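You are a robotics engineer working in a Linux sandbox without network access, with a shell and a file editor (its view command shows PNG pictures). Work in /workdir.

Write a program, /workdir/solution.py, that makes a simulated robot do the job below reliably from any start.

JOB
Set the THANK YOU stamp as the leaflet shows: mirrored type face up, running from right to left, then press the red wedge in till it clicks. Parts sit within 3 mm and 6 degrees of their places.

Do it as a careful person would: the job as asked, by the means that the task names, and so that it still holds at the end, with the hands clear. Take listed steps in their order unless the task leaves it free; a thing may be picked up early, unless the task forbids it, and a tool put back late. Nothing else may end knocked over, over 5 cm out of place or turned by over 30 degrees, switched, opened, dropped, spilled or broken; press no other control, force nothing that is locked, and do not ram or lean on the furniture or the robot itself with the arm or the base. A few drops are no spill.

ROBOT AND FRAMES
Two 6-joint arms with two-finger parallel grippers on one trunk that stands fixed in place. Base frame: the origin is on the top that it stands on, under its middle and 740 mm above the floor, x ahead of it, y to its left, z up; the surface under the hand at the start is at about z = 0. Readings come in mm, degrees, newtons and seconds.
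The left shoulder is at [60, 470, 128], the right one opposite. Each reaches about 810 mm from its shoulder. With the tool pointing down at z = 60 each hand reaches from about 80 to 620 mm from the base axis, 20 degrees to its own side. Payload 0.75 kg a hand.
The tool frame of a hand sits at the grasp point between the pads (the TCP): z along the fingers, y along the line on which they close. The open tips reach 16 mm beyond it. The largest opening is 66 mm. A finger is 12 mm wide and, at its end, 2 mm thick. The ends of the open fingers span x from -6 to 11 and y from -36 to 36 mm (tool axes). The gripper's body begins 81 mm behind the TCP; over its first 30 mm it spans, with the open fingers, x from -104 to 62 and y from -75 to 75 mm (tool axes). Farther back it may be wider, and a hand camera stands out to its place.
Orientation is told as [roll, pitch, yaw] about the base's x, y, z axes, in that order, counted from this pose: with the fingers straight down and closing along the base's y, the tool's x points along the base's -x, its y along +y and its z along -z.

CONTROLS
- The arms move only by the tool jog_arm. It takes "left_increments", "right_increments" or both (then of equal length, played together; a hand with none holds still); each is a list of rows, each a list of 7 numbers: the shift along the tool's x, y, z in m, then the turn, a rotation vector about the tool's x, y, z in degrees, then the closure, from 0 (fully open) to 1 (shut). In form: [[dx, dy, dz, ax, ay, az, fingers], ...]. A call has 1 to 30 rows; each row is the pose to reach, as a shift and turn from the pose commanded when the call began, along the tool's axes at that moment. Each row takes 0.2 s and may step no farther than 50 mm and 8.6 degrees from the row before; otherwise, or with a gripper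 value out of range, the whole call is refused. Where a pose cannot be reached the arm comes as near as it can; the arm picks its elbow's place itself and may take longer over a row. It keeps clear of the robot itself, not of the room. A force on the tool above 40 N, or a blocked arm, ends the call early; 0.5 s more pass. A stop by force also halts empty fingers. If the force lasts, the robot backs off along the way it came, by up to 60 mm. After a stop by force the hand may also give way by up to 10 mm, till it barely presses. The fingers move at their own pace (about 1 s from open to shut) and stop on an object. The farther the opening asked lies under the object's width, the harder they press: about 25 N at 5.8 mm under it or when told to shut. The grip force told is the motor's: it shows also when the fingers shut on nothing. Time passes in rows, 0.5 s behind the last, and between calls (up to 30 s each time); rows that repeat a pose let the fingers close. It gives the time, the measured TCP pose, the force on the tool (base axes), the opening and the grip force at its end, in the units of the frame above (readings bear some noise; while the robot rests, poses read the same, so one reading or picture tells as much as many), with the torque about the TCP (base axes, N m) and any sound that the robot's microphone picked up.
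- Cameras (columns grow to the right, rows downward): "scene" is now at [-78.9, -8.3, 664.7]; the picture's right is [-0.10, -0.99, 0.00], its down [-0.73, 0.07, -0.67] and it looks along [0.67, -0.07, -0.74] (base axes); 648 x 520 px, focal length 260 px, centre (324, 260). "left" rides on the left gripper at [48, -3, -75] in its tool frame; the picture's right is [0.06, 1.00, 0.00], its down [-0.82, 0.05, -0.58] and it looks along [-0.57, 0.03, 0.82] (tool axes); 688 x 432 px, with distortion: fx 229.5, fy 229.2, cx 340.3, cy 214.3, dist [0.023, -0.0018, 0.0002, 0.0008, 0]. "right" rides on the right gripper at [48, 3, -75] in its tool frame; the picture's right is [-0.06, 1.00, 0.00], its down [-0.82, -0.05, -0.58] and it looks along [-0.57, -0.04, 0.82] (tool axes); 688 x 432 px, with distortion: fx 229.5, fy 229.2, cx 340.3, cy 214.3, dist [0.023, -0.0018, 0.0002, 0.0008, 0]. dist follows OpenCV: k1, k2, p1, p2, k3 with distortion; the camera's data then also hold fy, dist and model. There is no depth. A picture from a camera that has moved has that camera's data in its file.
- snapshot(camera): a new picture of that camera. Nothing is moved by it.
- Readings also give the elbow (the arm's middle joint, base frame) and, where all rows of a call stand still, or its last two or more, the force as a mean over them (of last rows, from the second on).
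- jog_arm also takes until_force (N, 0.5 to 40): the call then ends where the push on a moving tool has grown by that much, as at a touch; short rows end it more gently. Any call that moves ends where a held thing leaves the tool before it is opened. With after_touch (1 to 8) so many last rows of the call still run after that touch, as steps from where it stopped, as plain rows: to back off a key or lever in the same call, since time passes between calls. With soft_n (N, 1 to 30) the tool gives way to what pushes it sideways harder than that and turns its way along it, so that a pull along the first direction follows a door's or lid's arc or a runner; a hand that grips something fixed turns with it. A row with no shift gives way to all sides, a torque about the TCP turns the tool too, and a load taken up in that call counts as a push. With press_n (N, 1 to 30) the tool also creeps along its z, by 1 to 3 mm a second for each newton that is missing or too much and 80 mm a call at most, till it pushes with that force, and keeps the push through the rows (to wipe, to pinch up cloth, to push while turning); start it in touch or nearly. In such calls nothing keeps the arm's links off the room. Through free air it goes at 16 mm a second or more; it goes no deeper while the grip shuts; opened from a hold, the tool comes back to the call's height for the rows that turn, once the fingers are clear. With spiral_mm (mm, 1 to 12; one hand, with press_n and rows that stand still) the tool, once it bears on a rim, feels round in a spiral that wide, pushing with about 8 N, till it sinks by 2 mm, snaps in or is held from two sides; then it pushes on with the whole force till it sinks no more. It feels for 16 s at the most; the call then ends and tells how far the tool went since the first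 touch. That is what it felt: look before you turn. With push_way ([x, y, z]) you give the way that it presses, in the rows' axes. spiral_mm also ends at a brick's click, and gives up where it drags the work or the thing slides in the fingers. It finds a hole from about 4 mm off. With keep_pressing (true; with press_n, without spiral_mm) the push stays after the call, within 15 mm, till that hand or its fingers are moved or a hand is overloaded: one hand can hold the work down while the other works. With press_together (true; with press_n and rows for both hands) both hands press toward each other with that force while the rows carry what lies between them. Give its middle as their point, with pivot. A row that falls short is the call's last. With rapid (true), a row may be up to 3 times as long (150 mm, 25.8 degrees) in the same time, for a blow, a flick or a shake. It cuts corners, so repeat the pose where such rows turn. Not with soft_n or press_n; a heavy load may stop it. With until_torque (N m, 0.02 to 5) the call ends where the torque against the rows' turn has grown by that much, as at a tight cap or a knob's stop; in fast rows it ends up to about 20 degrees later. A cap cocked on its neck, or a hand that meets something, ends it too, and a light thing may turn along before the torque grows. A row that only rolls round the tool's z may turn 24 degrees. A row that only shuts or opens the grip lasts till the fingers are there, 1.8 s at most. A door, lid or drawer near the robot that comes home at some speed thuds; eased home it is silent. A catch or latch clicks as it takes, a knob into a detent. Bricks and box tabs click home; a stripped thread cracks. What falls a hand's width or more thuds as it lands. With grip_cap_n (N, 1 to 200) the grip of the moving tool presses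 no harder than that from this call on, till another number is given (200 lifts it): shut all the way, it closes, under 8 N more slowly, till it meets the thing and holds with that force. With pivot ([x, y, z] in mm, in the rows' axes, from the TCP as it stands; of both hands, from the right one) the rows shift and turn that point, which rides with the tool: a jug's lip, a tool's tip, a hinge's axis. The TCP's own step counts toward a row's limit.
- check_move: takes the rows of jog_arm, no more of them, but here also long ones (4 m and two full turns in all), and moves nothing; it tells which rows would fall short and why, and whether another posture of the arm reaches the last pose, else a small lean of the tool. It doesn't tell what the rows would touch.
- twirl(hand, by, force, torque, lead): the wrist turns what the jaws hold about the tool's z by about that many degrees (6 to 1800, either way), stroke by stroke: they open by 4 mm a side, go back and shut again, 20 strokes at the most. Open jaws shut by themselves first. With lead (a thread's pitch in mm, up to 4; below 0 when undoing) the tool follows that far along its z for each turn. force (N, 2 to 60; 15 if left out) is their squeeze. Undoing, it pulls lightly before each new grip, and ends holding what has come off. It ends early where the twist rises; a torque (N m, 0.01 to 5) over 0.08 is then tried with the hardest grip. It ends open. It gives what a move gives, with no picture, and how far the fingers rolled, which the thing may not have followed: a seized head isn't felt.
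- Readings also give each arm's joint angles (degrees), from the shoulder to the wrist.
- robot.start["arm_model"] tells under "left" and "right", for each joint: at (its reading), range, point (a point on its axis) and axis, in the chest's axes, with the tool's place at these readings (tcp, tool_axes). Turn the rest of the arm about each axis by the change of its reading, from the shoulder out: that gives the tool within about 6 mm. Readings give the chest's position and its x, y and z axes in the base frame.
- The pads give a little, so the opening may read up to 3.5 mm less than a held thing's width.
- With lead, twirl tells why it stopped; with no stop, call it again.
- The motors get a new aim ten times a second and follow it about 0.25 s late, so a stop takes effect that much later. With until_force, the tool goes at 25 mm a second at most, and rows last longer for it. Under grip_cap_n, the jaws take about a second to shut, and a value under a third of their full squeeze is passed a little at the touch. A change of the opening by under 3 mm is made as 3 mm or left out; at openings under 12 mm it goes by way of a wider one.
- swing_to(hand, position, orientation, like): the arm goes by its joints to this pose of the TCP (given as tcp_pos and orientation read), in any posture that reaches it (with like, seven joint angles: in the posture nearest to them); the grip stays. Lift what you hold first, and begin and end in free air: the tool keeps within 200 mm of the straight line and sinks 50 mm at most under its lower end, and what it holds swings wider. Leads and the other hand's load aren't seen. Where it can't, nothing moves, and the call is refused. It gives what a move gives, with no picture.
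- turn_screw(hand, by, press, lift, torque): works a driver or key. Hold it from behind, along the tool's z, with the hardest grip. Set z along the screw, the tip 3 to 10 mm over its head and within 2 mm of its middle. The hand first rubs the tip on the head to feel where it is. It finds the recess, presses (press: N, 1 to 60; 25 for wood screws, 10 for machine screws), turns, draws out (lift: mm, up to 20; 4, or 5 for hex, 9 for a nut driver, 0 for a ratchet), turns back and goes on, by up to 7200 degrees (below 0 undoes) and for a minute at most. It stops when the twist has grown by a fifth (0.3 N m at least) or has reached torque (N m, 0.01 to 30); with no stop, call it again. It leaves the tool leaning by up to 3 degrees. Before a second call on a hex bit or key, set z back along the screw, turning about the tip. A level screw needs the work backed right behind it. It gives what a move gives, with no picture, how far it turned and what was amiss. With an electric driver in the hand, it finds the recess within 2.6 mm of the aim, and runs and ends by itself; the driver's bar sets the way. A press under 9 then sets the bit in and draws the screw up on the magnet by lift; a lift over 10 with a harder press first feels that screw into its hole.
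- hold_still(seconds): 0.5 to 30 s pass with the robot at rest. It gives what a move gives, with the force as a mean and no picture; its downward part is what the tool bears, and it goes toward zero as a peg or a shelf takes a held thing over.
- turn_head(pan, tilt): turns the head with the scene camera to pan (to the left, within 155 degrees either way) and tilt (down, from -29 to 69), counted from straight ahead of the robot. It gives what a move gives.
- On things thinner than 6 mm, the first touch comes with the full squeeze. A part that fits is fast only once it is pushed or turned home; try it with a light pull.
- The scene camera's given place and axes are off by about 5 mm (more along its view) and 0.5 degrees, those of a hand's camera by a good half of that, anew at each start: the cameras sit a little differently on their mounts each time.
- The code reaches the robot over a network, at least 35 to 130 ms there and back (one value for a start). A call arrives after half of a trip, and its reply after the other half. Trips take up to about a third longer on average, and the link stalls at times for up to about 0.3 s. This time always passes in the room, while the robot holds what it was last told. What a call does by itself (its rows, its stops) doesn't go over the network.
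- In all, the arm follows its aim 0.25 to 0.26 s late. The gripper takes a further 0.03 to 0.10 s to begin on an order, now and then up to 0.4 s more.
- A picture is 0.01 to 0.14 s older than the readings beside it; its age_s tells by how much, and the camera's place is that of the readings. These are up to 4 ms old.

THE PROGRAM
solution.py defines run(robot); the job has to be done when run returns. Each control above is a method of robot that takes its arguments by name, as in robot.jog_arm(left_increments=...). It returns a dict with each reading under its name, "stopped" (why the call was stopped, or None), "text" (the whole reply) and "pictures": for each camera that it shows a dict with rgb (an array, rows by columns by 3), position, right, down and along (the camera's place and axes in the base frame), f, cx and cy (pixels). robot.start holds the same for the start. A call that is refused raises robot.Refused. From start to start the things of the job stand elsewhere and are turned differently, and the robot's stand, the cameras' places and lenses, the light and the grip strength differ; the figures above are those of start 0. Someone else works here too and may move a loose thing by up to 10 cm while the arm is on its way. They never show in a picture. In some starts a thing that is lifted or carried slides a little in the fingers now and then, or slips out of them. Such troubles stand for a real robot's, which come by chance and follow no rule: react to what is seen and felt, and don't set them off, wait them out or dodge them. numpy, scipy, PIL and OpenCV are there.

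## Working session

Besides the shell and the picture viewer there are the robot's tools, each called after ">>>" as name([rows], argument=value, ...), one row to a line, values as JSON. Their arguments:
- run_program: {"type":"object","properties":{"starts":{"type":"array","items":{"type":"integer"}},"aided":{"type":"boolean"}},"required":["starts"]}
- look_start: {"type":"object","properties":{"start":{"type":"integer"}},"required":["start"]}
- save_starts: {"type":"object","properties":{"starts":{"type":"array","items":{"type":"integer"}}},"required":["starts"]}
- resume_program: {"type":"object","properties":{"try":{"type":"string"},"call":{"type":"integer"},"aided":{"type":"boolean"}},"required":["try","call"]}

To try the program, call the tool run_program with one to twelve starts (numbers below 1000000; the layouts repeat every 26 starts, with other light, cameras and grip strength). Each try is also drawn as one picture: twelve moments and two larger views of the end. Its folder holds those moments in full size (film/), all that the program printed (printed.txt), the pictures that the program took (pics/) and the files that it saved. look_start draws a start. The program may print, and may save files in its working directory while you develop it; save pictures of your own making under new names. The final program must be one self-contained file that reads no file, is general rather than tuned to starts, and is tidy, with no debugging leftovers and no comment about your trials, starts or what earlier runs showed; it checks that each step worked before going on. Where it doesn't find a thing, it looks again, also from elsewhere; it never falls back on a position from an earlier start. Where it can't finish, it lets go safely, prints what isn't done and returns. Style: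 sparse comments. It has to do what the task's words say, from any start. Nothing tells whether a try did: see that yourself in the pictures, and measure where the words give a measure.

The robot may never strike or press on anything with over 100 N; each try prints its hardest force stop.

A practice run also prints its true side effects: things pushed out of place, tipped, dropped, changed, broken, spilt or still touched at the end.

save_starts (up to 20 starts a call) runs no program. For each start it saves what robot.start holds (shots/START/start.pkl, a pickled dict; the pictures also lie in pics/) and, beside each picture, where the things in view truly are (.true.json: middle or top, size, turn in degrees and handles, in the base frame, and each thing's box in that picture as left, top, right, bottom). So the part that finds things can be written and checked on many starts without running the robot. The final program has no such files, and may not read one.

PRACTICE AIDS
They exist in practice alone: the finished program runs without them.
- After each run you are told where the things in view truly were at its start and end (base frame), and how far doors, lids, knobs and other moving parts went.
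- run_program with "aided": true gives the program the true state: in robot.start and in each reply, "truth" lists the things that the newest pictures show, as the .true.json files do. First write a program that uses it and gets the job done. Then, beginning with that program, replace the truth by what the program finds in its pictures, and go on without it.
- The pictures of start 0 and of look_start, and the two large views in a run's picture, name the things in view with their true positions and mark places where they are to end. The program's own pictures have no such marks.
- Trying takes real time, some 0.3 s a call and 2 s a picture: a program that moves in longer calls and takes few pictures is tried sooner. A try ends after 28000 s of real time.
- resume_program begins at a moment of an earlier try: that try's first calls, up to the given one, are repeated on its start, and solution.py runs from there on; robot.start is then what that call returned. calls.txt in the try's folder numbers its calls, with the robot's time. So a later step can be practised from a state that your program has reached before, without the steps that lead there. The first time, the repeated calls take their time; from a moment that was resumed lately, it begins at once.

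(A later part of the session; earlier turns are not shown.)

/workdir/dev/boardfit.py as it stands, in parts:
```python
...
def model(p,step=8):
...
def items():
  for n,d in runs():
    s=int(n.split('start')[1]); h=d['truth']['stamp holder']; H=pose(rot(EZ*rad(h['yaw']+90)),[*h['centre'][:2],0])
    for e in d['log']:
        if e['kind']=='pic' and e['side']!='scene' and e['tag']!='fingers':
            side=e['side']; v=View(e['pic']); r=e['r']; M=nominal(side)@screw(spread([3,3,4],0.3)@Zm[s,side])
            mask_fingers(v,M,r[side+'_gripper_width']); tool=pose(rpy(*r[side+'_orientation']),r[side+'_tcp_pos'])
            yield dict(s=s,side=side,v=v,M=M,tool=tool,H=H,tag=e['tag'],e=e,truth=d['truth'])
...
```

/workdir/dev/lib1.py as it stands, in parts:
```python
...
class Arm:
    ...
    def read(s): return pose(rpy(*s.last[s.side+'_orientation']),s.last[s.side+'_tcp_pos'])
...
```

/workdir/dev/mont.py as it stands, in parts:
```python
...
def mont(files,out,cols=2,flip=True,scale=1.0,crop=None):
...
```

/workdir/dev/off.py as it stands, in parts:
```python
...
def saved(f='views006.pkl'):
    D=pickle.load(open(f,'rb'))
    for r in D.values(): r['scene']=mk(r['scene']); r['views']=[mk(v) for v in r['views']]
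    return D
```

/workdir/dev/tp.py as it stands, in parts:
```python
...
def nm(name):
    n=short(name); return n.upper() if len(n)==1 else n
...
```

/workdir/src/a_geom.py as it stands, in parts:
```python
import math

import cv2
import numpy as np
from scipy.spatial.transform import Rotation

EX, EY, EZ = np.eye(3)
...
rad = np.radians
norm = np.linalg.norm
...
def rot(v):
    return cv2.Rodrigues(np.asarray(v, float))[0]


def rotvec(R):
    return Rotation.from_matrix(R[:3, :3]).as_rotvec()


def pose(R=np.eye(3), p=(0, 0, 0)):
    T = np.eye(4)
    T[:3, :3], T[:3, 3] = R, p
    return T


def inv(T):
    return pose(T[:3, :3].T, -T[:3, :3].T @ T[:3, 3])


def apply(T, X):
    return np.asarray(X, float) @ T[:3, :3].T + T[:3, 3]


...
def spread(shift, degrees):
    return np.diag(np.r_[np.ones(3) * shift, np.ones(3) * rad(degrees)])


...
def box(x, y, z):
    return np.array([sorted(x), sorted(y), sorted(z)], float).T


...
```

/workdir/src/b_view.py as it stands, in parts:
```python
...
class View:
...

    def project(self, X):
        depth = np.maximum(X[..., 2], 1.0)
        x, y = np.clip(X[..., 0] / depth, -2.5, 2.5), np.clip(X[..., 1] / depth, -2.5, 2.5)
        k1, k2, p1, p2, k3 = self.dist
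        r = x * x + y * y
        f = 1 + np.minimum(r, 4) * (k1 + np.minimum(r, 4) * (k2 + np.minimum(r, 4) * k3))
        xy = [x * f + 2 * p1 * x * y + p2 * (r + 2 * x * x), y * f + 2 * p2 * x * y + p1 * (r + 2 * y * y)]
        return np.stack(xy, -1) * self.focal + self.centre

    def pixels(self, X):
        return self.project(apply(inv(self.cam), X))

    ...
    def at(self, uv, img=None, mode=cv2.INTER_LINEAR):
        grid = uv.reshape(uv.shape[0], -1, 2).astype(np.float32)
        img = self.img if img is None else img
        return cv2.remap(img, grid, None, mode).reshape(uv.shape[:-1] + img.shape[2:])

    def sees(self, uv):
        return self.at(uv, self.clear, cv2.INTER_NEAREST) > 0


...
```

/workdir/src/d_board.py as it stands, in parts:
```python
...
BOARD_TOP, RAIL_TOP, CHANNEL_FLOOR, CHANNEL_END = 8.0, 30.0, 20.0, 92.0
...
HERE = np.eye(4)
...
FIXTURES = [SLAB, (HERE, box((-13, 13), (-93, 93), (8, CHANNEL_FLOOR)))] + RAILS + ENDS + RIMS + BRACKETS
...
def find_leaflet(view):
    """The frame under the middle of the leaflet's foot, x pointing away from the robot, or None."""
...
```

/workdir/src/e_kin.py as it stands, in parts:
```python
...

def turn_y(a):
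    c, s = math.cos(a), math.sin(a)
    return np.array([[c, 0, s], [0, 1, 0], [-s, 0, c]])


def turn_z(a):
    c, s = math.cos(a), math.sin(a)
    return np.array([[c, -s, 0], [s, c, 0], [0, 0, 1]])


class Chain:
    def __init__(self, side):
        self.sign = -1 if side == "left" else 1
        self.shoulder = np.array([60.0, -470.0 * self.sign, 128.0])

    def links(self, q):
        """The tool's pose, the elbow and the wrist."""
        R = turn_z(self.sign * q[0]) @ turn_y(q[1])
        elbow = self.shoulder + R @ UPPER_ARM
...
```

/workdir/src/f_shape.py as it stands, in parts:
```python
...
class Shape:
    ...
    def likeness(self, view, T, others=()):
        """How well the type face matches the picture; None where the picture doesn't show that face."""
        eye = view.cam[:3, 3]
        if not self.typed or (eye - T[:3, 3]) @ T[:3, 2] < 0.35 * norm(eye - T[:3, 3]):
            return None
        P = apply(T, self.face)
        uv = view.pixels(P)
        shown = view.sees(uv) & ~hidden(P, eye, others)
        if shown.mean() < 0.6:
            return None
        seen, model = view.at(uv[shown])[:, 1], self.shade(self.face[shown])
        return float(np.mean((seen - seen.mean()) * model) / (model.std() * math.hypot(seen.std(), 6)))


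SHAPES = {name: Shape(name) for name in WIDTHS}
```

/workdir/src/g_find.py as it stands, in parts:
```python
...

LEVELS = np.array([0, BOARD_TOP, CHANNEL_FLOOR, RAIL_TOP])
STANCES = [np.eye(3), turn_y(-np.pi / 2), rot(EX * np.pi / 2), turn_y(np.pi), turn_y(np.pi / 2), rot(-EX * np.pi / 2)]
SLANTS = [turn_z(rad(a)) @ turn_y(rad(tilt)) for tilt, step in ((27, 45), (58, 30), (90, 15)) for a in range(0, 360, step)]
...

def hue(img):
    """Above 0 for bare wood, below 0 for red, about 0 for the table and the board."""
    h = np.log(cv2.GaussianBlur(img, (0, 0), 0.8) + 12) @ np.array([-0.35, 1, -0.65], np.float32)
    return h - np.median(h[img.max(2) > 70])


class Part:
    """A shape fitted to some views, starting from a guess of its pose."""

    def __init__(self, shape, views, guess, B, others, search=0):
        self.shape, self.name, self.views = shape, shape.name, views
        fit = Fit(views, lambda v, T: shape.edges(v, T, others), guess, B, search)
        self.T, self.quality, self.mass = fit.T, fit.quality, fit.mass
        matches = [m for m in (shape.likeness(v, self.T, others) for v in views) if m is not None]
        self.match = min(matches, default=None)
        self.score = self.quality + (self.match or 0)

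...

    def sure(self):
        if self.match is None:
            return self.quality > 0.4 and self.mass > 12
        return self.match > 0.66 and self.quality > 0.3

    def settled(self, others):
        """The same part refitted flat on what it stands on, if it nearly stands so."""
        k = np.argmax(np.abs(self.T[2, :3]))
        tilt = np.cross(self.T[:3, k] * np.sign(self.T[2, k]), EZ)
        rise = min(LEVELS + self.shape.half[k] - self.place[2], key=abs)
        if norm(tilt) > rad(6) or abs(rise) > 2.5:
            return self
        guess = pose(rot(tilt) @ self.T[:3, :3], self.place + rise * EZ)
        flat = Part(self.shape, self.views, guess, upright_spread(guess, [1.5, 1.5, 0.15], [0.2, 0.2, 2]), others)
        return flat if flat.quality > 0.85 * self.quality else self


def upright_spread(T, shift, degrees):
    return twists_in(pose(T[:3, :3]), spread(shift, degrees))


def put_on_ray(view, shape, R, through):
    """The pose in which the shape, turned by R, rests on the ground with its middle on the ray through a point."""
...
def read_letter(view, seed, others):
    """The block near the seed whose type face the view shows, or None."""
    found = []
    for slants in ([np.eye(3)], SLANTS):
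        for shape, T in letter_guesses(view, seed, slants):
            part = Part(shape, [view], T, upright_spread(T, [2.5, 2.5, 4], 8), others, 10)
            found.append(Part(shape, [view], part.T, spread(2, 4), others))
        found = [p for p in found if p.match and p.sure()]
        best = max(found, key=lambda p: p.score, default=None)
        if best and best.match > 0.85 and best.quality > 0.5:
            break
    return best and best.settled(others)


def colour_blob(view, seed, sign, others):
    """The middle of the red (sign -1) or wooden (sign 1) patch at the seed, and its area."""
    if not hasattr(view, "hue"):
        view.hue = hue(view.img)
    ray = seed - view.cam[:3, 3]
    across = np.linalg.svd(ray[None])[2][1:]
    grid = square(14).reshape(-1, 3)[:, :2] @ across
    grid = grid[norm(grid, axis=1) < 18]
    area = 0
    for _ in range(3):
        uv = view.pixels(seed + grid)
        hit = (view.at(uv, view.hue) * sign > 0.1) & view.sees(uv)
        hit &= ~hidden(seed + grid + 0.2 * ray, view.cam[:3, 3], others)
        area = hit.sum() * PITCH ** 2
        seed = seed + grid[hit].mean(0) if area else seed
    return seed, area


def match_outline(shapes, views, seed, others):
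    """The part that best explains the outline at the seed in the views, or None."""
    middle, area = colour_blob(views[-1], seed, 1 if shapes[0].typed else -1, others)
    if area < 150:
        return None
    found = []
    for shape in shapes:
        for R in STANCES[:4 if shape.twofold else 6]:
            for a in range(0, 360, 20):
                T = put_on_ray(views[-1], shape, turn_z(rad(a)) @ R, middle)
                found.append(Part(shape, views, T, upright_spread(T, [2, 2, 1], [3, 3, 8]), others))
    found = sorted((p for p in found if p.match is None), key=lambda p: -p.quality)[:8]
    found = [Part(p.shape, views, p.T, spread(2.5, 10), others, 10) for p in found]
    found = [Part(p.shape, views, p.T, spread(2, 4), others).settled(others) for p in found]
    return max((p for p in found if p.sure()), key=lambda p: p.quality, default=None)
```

```bash
cd /workdir; python - <<'E'
s=open('src/g_find.py').read()
s=s.replace('''LEVELS = np.array([0, BOARD_TOP, CHANNEL_FLOOR, RAIL_TOP])
''','')
a=s.index('def hue('); b=s.index('class Part:')
s=s[:a]+s[b:]
a=s.index('    def sure('); b=s.index('def upright_spread')
s=s[:a]+'''    def sure(self):
        if self.match is None:
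            return self.quality > 0.4 and self.mass > 12
        return self.match > 0.7 and self.score > 1.2

    def settled(self, others):
        """The same part refitted flat on the ground, if it may stand so."""
        k = np.argmax(np.abs(self.T[2, :3]))
        tilt = np.cross(self.T[:3, k] * np.sign(self.T[2, k]), EZ)
        guess = put_on_ray(self.views[-1], self.shape, rot(tilt) @ self.T[:3, :3], self.place)
        if norm(tilt) > rad(15) or norm(guess[:3, 3] - self.place) > 7:
            return self
        flat = Part(self.shape, self.views, guess, upright_spread(guess, [1.5, 1.5, 0.15], [0.2, 0.2, 2]), others)
        flat.flat = Solids(FIXTURES).distance(apply(flat.T, self.shape.body[:, :3])).min() > -1.3
        return flat if flat.flat and flat.quality > 0.88 * self.quality else self

    def again(self, views, others, shift=2, degrees=4, search=0):
        return Part(self.shape, views, self.T, spread(shift, degrees), others, search)


'''+s[b:]
s=s.replace("self.shape, self.name, self.views = shape, shape.name, views","self.shape, self.name, self.views, self.flat = shape, shape.name, views, False")
s=s.replace('''            part = Part(shape, [view], T, upright_spread(T, [2.5, 2.5, 4], 8), others, 10)
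            found.append(Part(shape, [view], part.T, spread(2, 4), others))
''','''            found.append(Part(shape, [view], T, upright_spread(T, [2.5, 2.5, 4], 8), others, 10).again([view], others))
''')
s=s.replace('''    if not hasattr(view, "hue"):
        view.hue = hue(view.img)
''','')
s=s.replace('''    found = [Part(p.shape, views, p.T, spread(2.5, 10), others, 10) for p in found]
    found = [Part(p.shape, views, p.T, spread(2, 4), others).settled(others) for p in found]
''','''    found = [p.again(views, others, 2.5, 10, 10).again(views, others).settled(others) for p in found]
''')
s+='''

class Overview:
    """The scene camera's picture laid flat in the board's frame, and what stands out in it."""
    STEP = 2.5
    GRID = np.stack([*np.meshgrid(np.arange(-260, 290, STEP), np.arange(-500, 500, STEP), indexing="ij"),
                     np.full((220, 400), 16.0)], -1)

    def __init__(self, view, board, screens, first=None):
        self.view = view
        uv = view.pixels(self.GRID)
        self.img = np.log(view.at(uv) + 25)
        steps = [norm(self.img - median_filter(self.img, size), axis=2) for size in ((41, 1, 1), (1, 41, 1))]
        odd = np.minimum(*steps)
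        holder = self.covered([(HERE, box((-36, 36), (-114, 114), (0, 32)))], 2)
        change = self.img - (first or self).img
        change = norm(change - np.median(change[holder], 0), axis=2)
        odd[holder] = minimum_filter(change, 2)[holder]
        self.odd = np.clip(odd / 0.25 - 0.6, 0, 1)
        self.tinted = np.abs(view.at(uv, view.hue)) > 0.07
        where = apply(board, self.GRID)
        self.open = view.sees(uv) & ~self.covered(screens, 3) & (where[..., 0] > -10) & (np.abs(where[..., 1]) < 500)

    def covered(self, solids, grow):
        mask = np.zeros(self.GRID.shape[:2], np.uint8)
        eye = self.view.cam[:3, 3]
        for T, corners in solids:
            P = apply(T, list(itertools.product(*corners.T))) - eye
            cells = ((eye + P * (16 - eye[2]) / P[:, 2:] - self.GRID[0, 0]) / self.STEP)[:, 1::-1]
            cv2.fillConvexPoly(mask, cv2.convexHull(np.rint(cells).astype(np.int32)), 1)
        return cv2.dilate(mask, np.ones((2 * grow + 1,) * 2, np.uint8)) > 0

    def shows(self, part):
        inside = self.covered([part.solid], 0)
        return (self.odd[inside] * self.open[inside]).sum() > 0.15 * self.open[inside].sum() - 2

    def seeds(self, known):
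        """The places of the things that stand out and aren't known yet, strongest first."""
        odd = self.odd * (self.open & ~self.covered(known, 2))
        mass = cv2.GaussianBlur(odd, (0, 0), 2.6)
        tint = cv2.GaussianBlur(odd * self.tinted, (0, 0), 3.5)
        peaks = np.argwhere((mass == maximum_filter(mass, 9)) & (mass > 0.17) & (tint > 0.02))
        peaks = sorted(peaks, key=lambda c: -mass[tuple(c)])
        return [put_on_ray(self.view, SHAPES["N"], np.eye(3), self.GRID[tuple(c)])[:3, 3] for c in peaks]
'''
open('src/g_find.py','w').write(s)
s=open('src/a_geom.py').read()
s=s.replace('import math\n','import functools\nimport itertools\nimport math\n').replace('from scipy.spatial','from scipy.ndimage import maximum_filter, median_filter, minimum_filter\nfrom scipy.spatial')
s+='''

class Solids:
    def __init__(self, boxes):
        self.turns = np.array([T[:3, :3] for T, _ in boxes])
        self.middles = np.array([apply(T, corners.mean(0)) for T, corners in boxes])
        self.halves = np.array([(hi - lo) / 2 for _, (lo, hi) in boxes])

    def apart(self, P, which=slice(None)):
        out = np.abs((P - self.middles[which, None]) @ self.turns[which]) - self.halves[which, None]
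        return norm(np.maximum(out, 0), axis=2) + np.minimum(out.max(2), 0)

    def distance(self, P, reach=20):
        """Each point's distance from the nearest box (below 0 inside it), exact up to reach."""
        middle = P.mean(0)
        near = self.apart(middle[None])[:, 0] < norm(P - middle, axis=1).max() + reach
        return self.apart(P, near).min(0, initial=reach)
'''
open('src/a_geom.py','w').write(s)
s=open('src/b_view.py').read()
s=s.replace('''    def project(self, X):''','''    @functools.cached_property
    def hue(self):
        """Above 0 for bare wood, below 0 for red, about 0 for the table, the board and the type faces."""
        h = np.log(cv2.GaussianBlur(self.img, (0, 0), 0.8) + 12) @ np.array([-0.35, 1, -0.65], np.float32)
        return h - np.median(h[self.img[..., 1] > 60])

    def project(self, X):''')
open('src/b_view.py','w').write(s)
s=open('src/f_shape.py').read()
s=s.replace('''        return float(np.mean((seen - seen.mean()) * model) / (model.std() * math.hypot(seen.std(), 6)))
''','''        wooden = np.mean(view.at(uv[shown], view.hue) > 0.1)
        return float(np.mean((seen - seen.mean()) * model) / (model.std() * math.hypot(seen.std(), 6)) - 0.4 * wooden)
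''')
open('src/f_shape.py','w').write(s)
s=open('src/d_board.py').read()
s+='''

def leaflet_solids(foot):
    sheet = foot @ pose(turn_y(rad(-60))), box((-2, 299), (-212, 212), (-14, 0))
    return [sheet, (foot, box((0, 200), (-212, 212), (0, 6))), (foot, box((110, 200), (-212, 212), (0, 190)))]
'''
open('src/d_board.py','w').write(s)
s=open('src/e_kin.py').read()
a=s.index('def turn_y'); b=s.index('class Chain')
t=s[a:b]; s=s[:a]+s[b:]
open('src/e_kin.py','w').write(s)
s=open('src/a_geom.py').read()
s=s.replace('def rotvec(R)',t+'def rotvec(R)')
open('src/a_geom.py','w').write(s)
E
cd dev; cat > t5.py <<'E'
from tp import *
D=saved(); ims=[]
for n,r in D.items():
    v=r['scene']; t=time.time(); L=find_leaflet(v); t1=time.time()-t; o=Overview(v,r['H'],leaflet_solids(L)); S=o.seeds([]); 
    P=[apply(inv(r['H']),t['centre']) for k,t in r['truth'].items() if nm(k) in SHAPES]
    print(n,len(S),[round(min(norm(p[:2]-s[:2]) for s in S)) for p in P],time.time()-t,t1)
    im=np.exp(o.img)[...,::-1]-25; im=np.ascontiguousarray(im.clip(0,255).astype(np.uint8))
    for s in S: cv2.circle(im,tuple(np.rint((s-o.GRID[0,0])[1::-1]/2.5).astype(int)),8,(0,255,0),1)
    ims+=[im,np.dstack([o.odd*255,o.odd*o.tinted*255,~o.open*120]).astype(np.uint8)]
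mont(ims,'a.png',cols=2,scale=1.6)
E
python t5.py
```

```text
006_start1 12 [22, 57, 1, 3, 10, 11, 8, 10, 6, 9, 4, 0] 1.1896553039550781 0.8559525012969971
006_start14 13 [14, 10, 9, 7, 1, 10, 2, 9, 14, 3, 6, 3] 1.173710823059082 0.8377370834350586
006_start20 13 [2, 27, 9, 13, 2, 10, 36, 20, 9, 4, 3, 3] 1.1442599296569824 0.8501288890838623
006_start4 11 [5, 81, 107, 119, 2, 10, 96, 173, 70, 3, 5, 2] 1.1382696628570557 0.8113281726837158
```

View /workdir/dev/a.png

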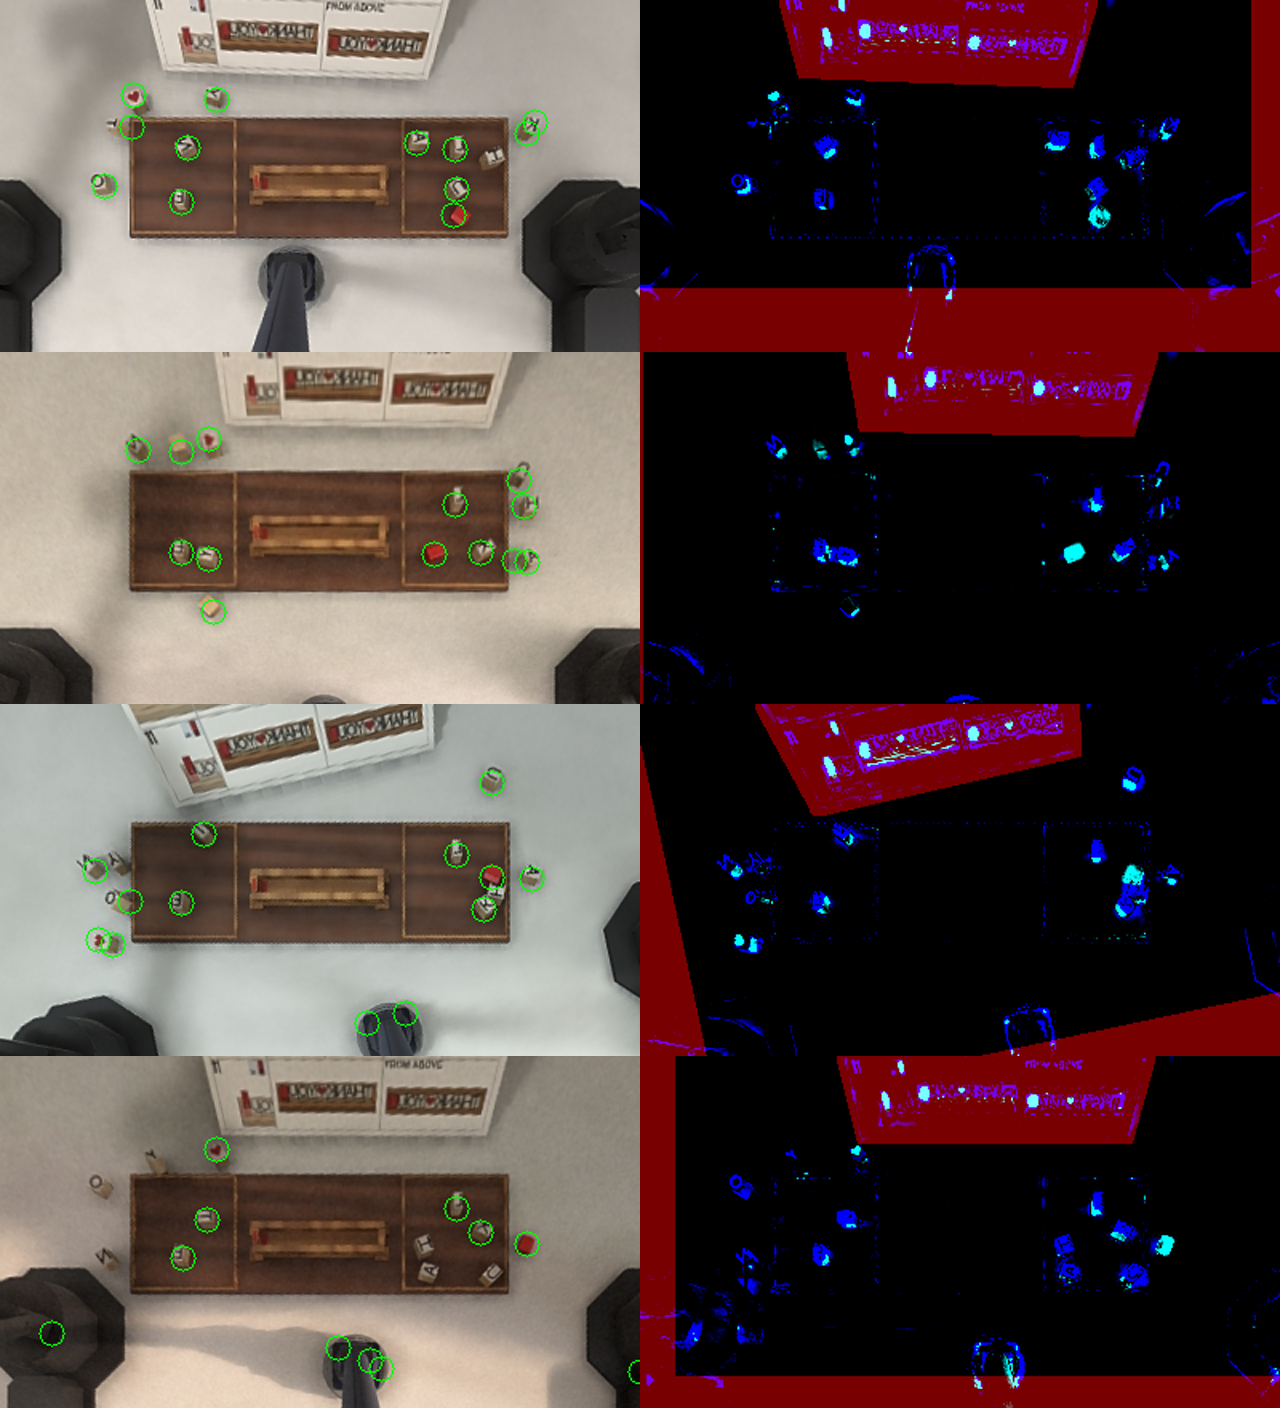

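```bash
cd /workdir; python - <<'E'
s=open('src/g_find.py').read()
a=s.index('class Overview'); b=s.index('    def covered')
s=s[:a]+'''class Overview:
    """A picture laid flat in the board's frame, and what stands out in it."""
    STEP = 2.5
    GRID = np.stack([*np.meshgrid(np.arange(-260, 290, STEP), np.arange(-500, 500, STEP), indexing="ij"),
                     np.full((220, 400), 16.0)], -1)

    def __init__(self, view, board, screens, first=None):
        self.view = view
        uv = view.pixels(self.GRID)
        self.img = np.dstack([np.log(view.at(uv).mean(2) + 25), 2 * view.at(uv, view.hue)])
        odd = np.minimum(*[norm(self.img - median_filter(self.img, size), axis=2) for size in ((41, 1, 1), (1, 41, 1))])
        holder = self.covered([(HERE, box((-36, 36), (-114, 114), (0, 32)))], 2)
        change = self.img - (first or self).img
        odd[holder] = 0.6 * norm(change - np.median(change[holder], 0), axis=2)[holder]
        self.odd = np.clip(median_filter(odd, 3) / 0.07 - 0.9, 0, 1)
        where = apply(board, self.GRID)
        self.open = view.sees(uv) & ~self.covered(screens, 2) & (where[..., 0] > -10) & (np.abs(where[..., 1]) < 500)

'''+s[b:]
a=s.index('        mass = cv2.GaussianBlur(odd'); b=s.index('        peaks = sorted')
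s=s[:a]+'''        mass = cv2.GaussianBlur(odd, (0, 0), 3.2)
        peaks = np.argwhere((mass == maximum_filter(mass, 11)) & (mass > 0.2))
'''+s[b:]
open('src/g_find.py','w').write(s)
s=open('src/a_geom.py').read()
s=s.replace(', minimum_filter','')
open('src/a_geom.py','w').write(s)
s=open('src/e_kin.py').read()
s=s.replace('''

class Chain''','''MAST = [(HERE, box((-60, 60), (-60, 60), (0, 45))), (HERE, box((-80, 28), (-28, 28), (0, 400)))]
ARM_BASES = [(pose(turn_z(a), (60, y, 0)), box((-x, x), (-w, w), (0, z))) for y in (-470, 470)
             for a in np.arange(4) * np.pi / 4 for x, w, z in ((103, 43, 25), (68, 28, 150))]


class Chain''')
open('src/e_kin.py','w').write(s)
E
cd dev; sed -i "s/o=Overview(v,r\['H'\],leaflet_solids(L))/o=Overview(v,r['H'],leaflet_solids(L)+[(inv(r['H'])@T,c) for T,c in MAST+ARM_BASES])/; s/o.odd\*o.tinted\*255/o.odd*255/" t5.py; python t5.py
```

```text
006_start1 13 [6, 3, 2, 2, 11, 9, 10, 9, 2, 4, 5, 2] 1.0751392841339111 0.8578076362609863
006_start14 19 [3, 5, 7, 7, 4, 7, 6, 2, 14, 3, 7, 5] 1.0457086563110352 0.8127176761627197
006_start20 12 [5, 19, 5, 13, 7, 13, 5, 5, 6, 14, 3, 2] 1.0119056701660156 0.7896208763122559
006_start4 17 [1, 2, 5, 5, 3, 5, 10, 8, 3, 7, 5, 2] 1.040398120880127 0.8085265159606934Traceback (most recent call last):
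  File "/workdir/dev/t5.py", line 10, in <module>
    mont(ims,'a.png',cols=2,scale=1.6)
    ~~~~^^^^^^^^^^^^^^^^^^^^^^^^^^^^^^
  File "/workdir/dev/mont.py", line 15, in mont
    cv2.imwrite(out,np.vstack([np.hstack(ims[i:i+cols]) for i in range(0,len(ims),cols)]))
                               ~~~~~~~~~^^^^^^^^^^^^^^^
    return _nx.concatenate(arrs, 1, dtype=dtype, casting=casting)
           ~~~~~~~~~~~~~~~^^^^^^^^^^^^^^^^^^^^^^^^^^^^^^^^^^^^^^^
ValueError: all the input array dimensions except for the concatenation axis must match exactly, but along dimension 2, the array at index 0 has size 2 and the array at index 1 has size 3
```

View /workdir/dev/a.png

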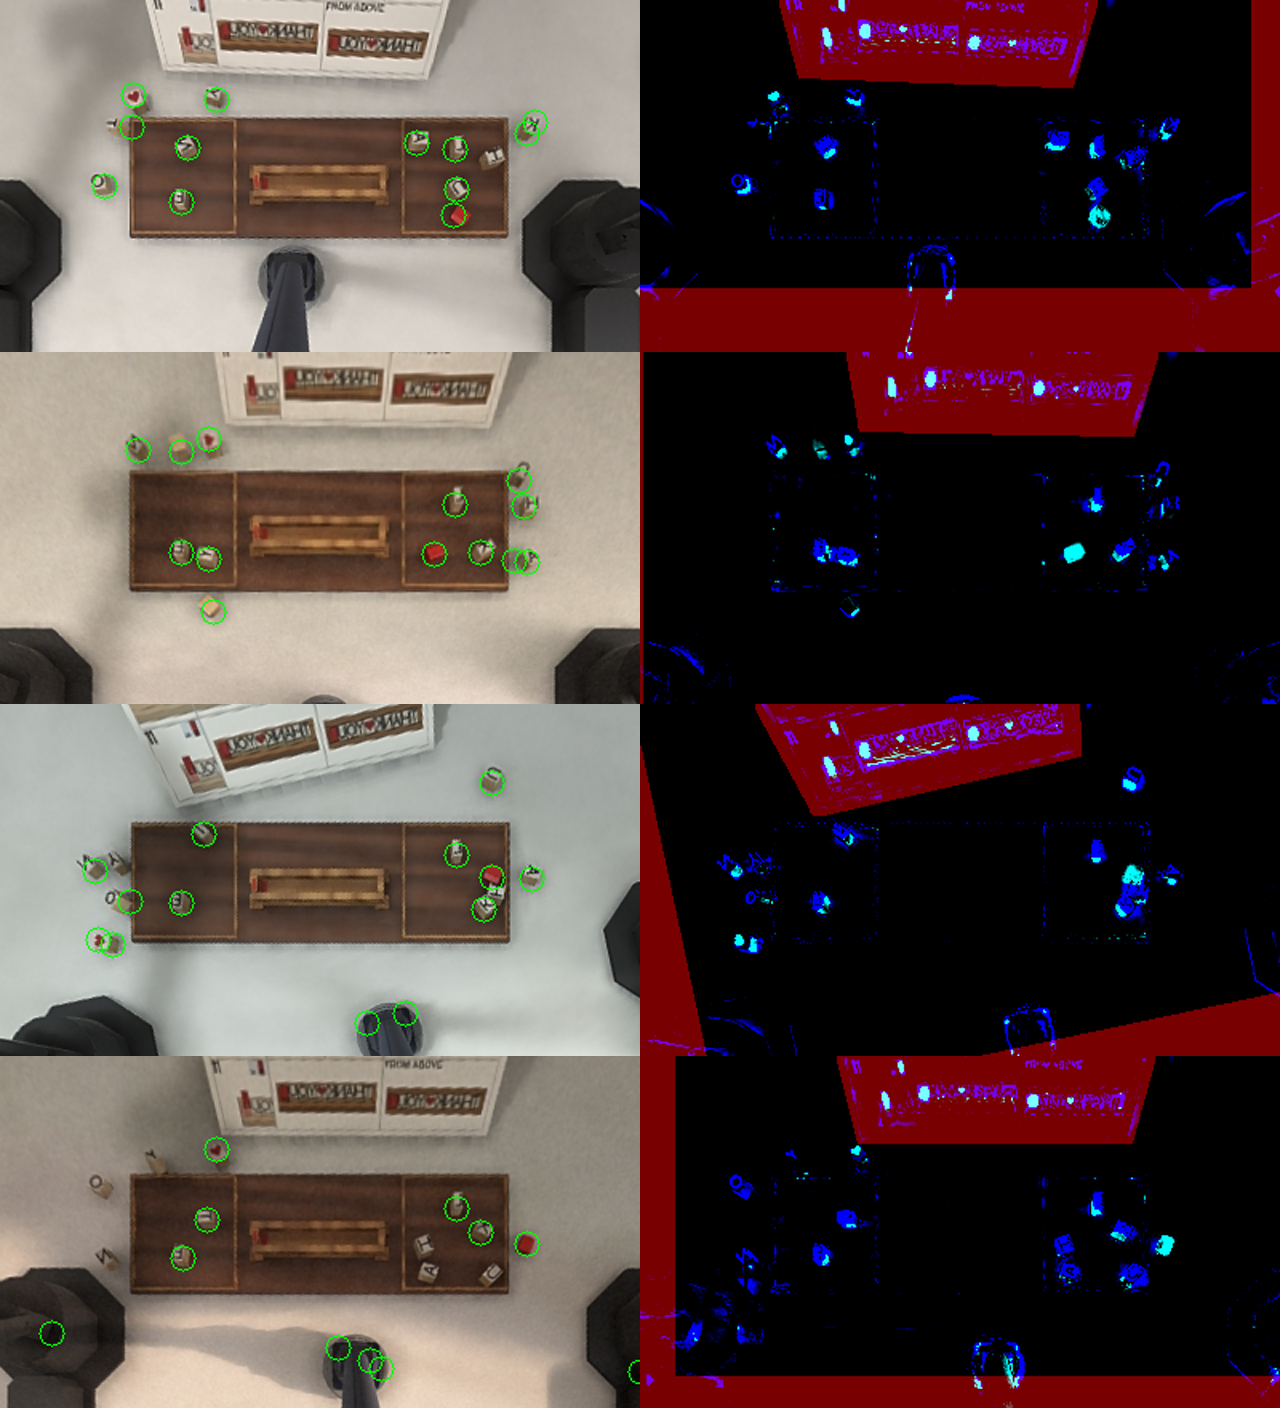

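```bash
cd /workdir/dev; sed -i "s/im=np.exp(o.img)\[...,::-1\]-25;/im=v.at(v.pixels(o.GRID))[...,::-1];/" t5.py; sed -i "s/mont(ims,'a.png',cols=2,scale=1.6)/mont([i[20:200] for i in ims],'a.png',cols=2,scale=1.4)/" t5.py;  python t5.py
```

```text
006_start1 13 [6, 3, 2, 2, 11, 9, 10, 9, 2, 4, 5, 2] 1.0526654720306396 0.8343126773834229
006_start14 19 [3, 5, 7, 7, 4, 7, 6, 2, 14, 3, 7, 5] 1.0575575828552246 0.8229672908782959
006_start20 12 [5, 19, 5, 13, 7, 13, 5, 5, 6, 14, 3, 2] 1.0750110149383545 0.8578624725341797
006_start4 17 [1, 2, 5, 5, 3, 5, 10, 8, 3, 7, 5, 2] 1.1073157787322998 0.849057674407959
```

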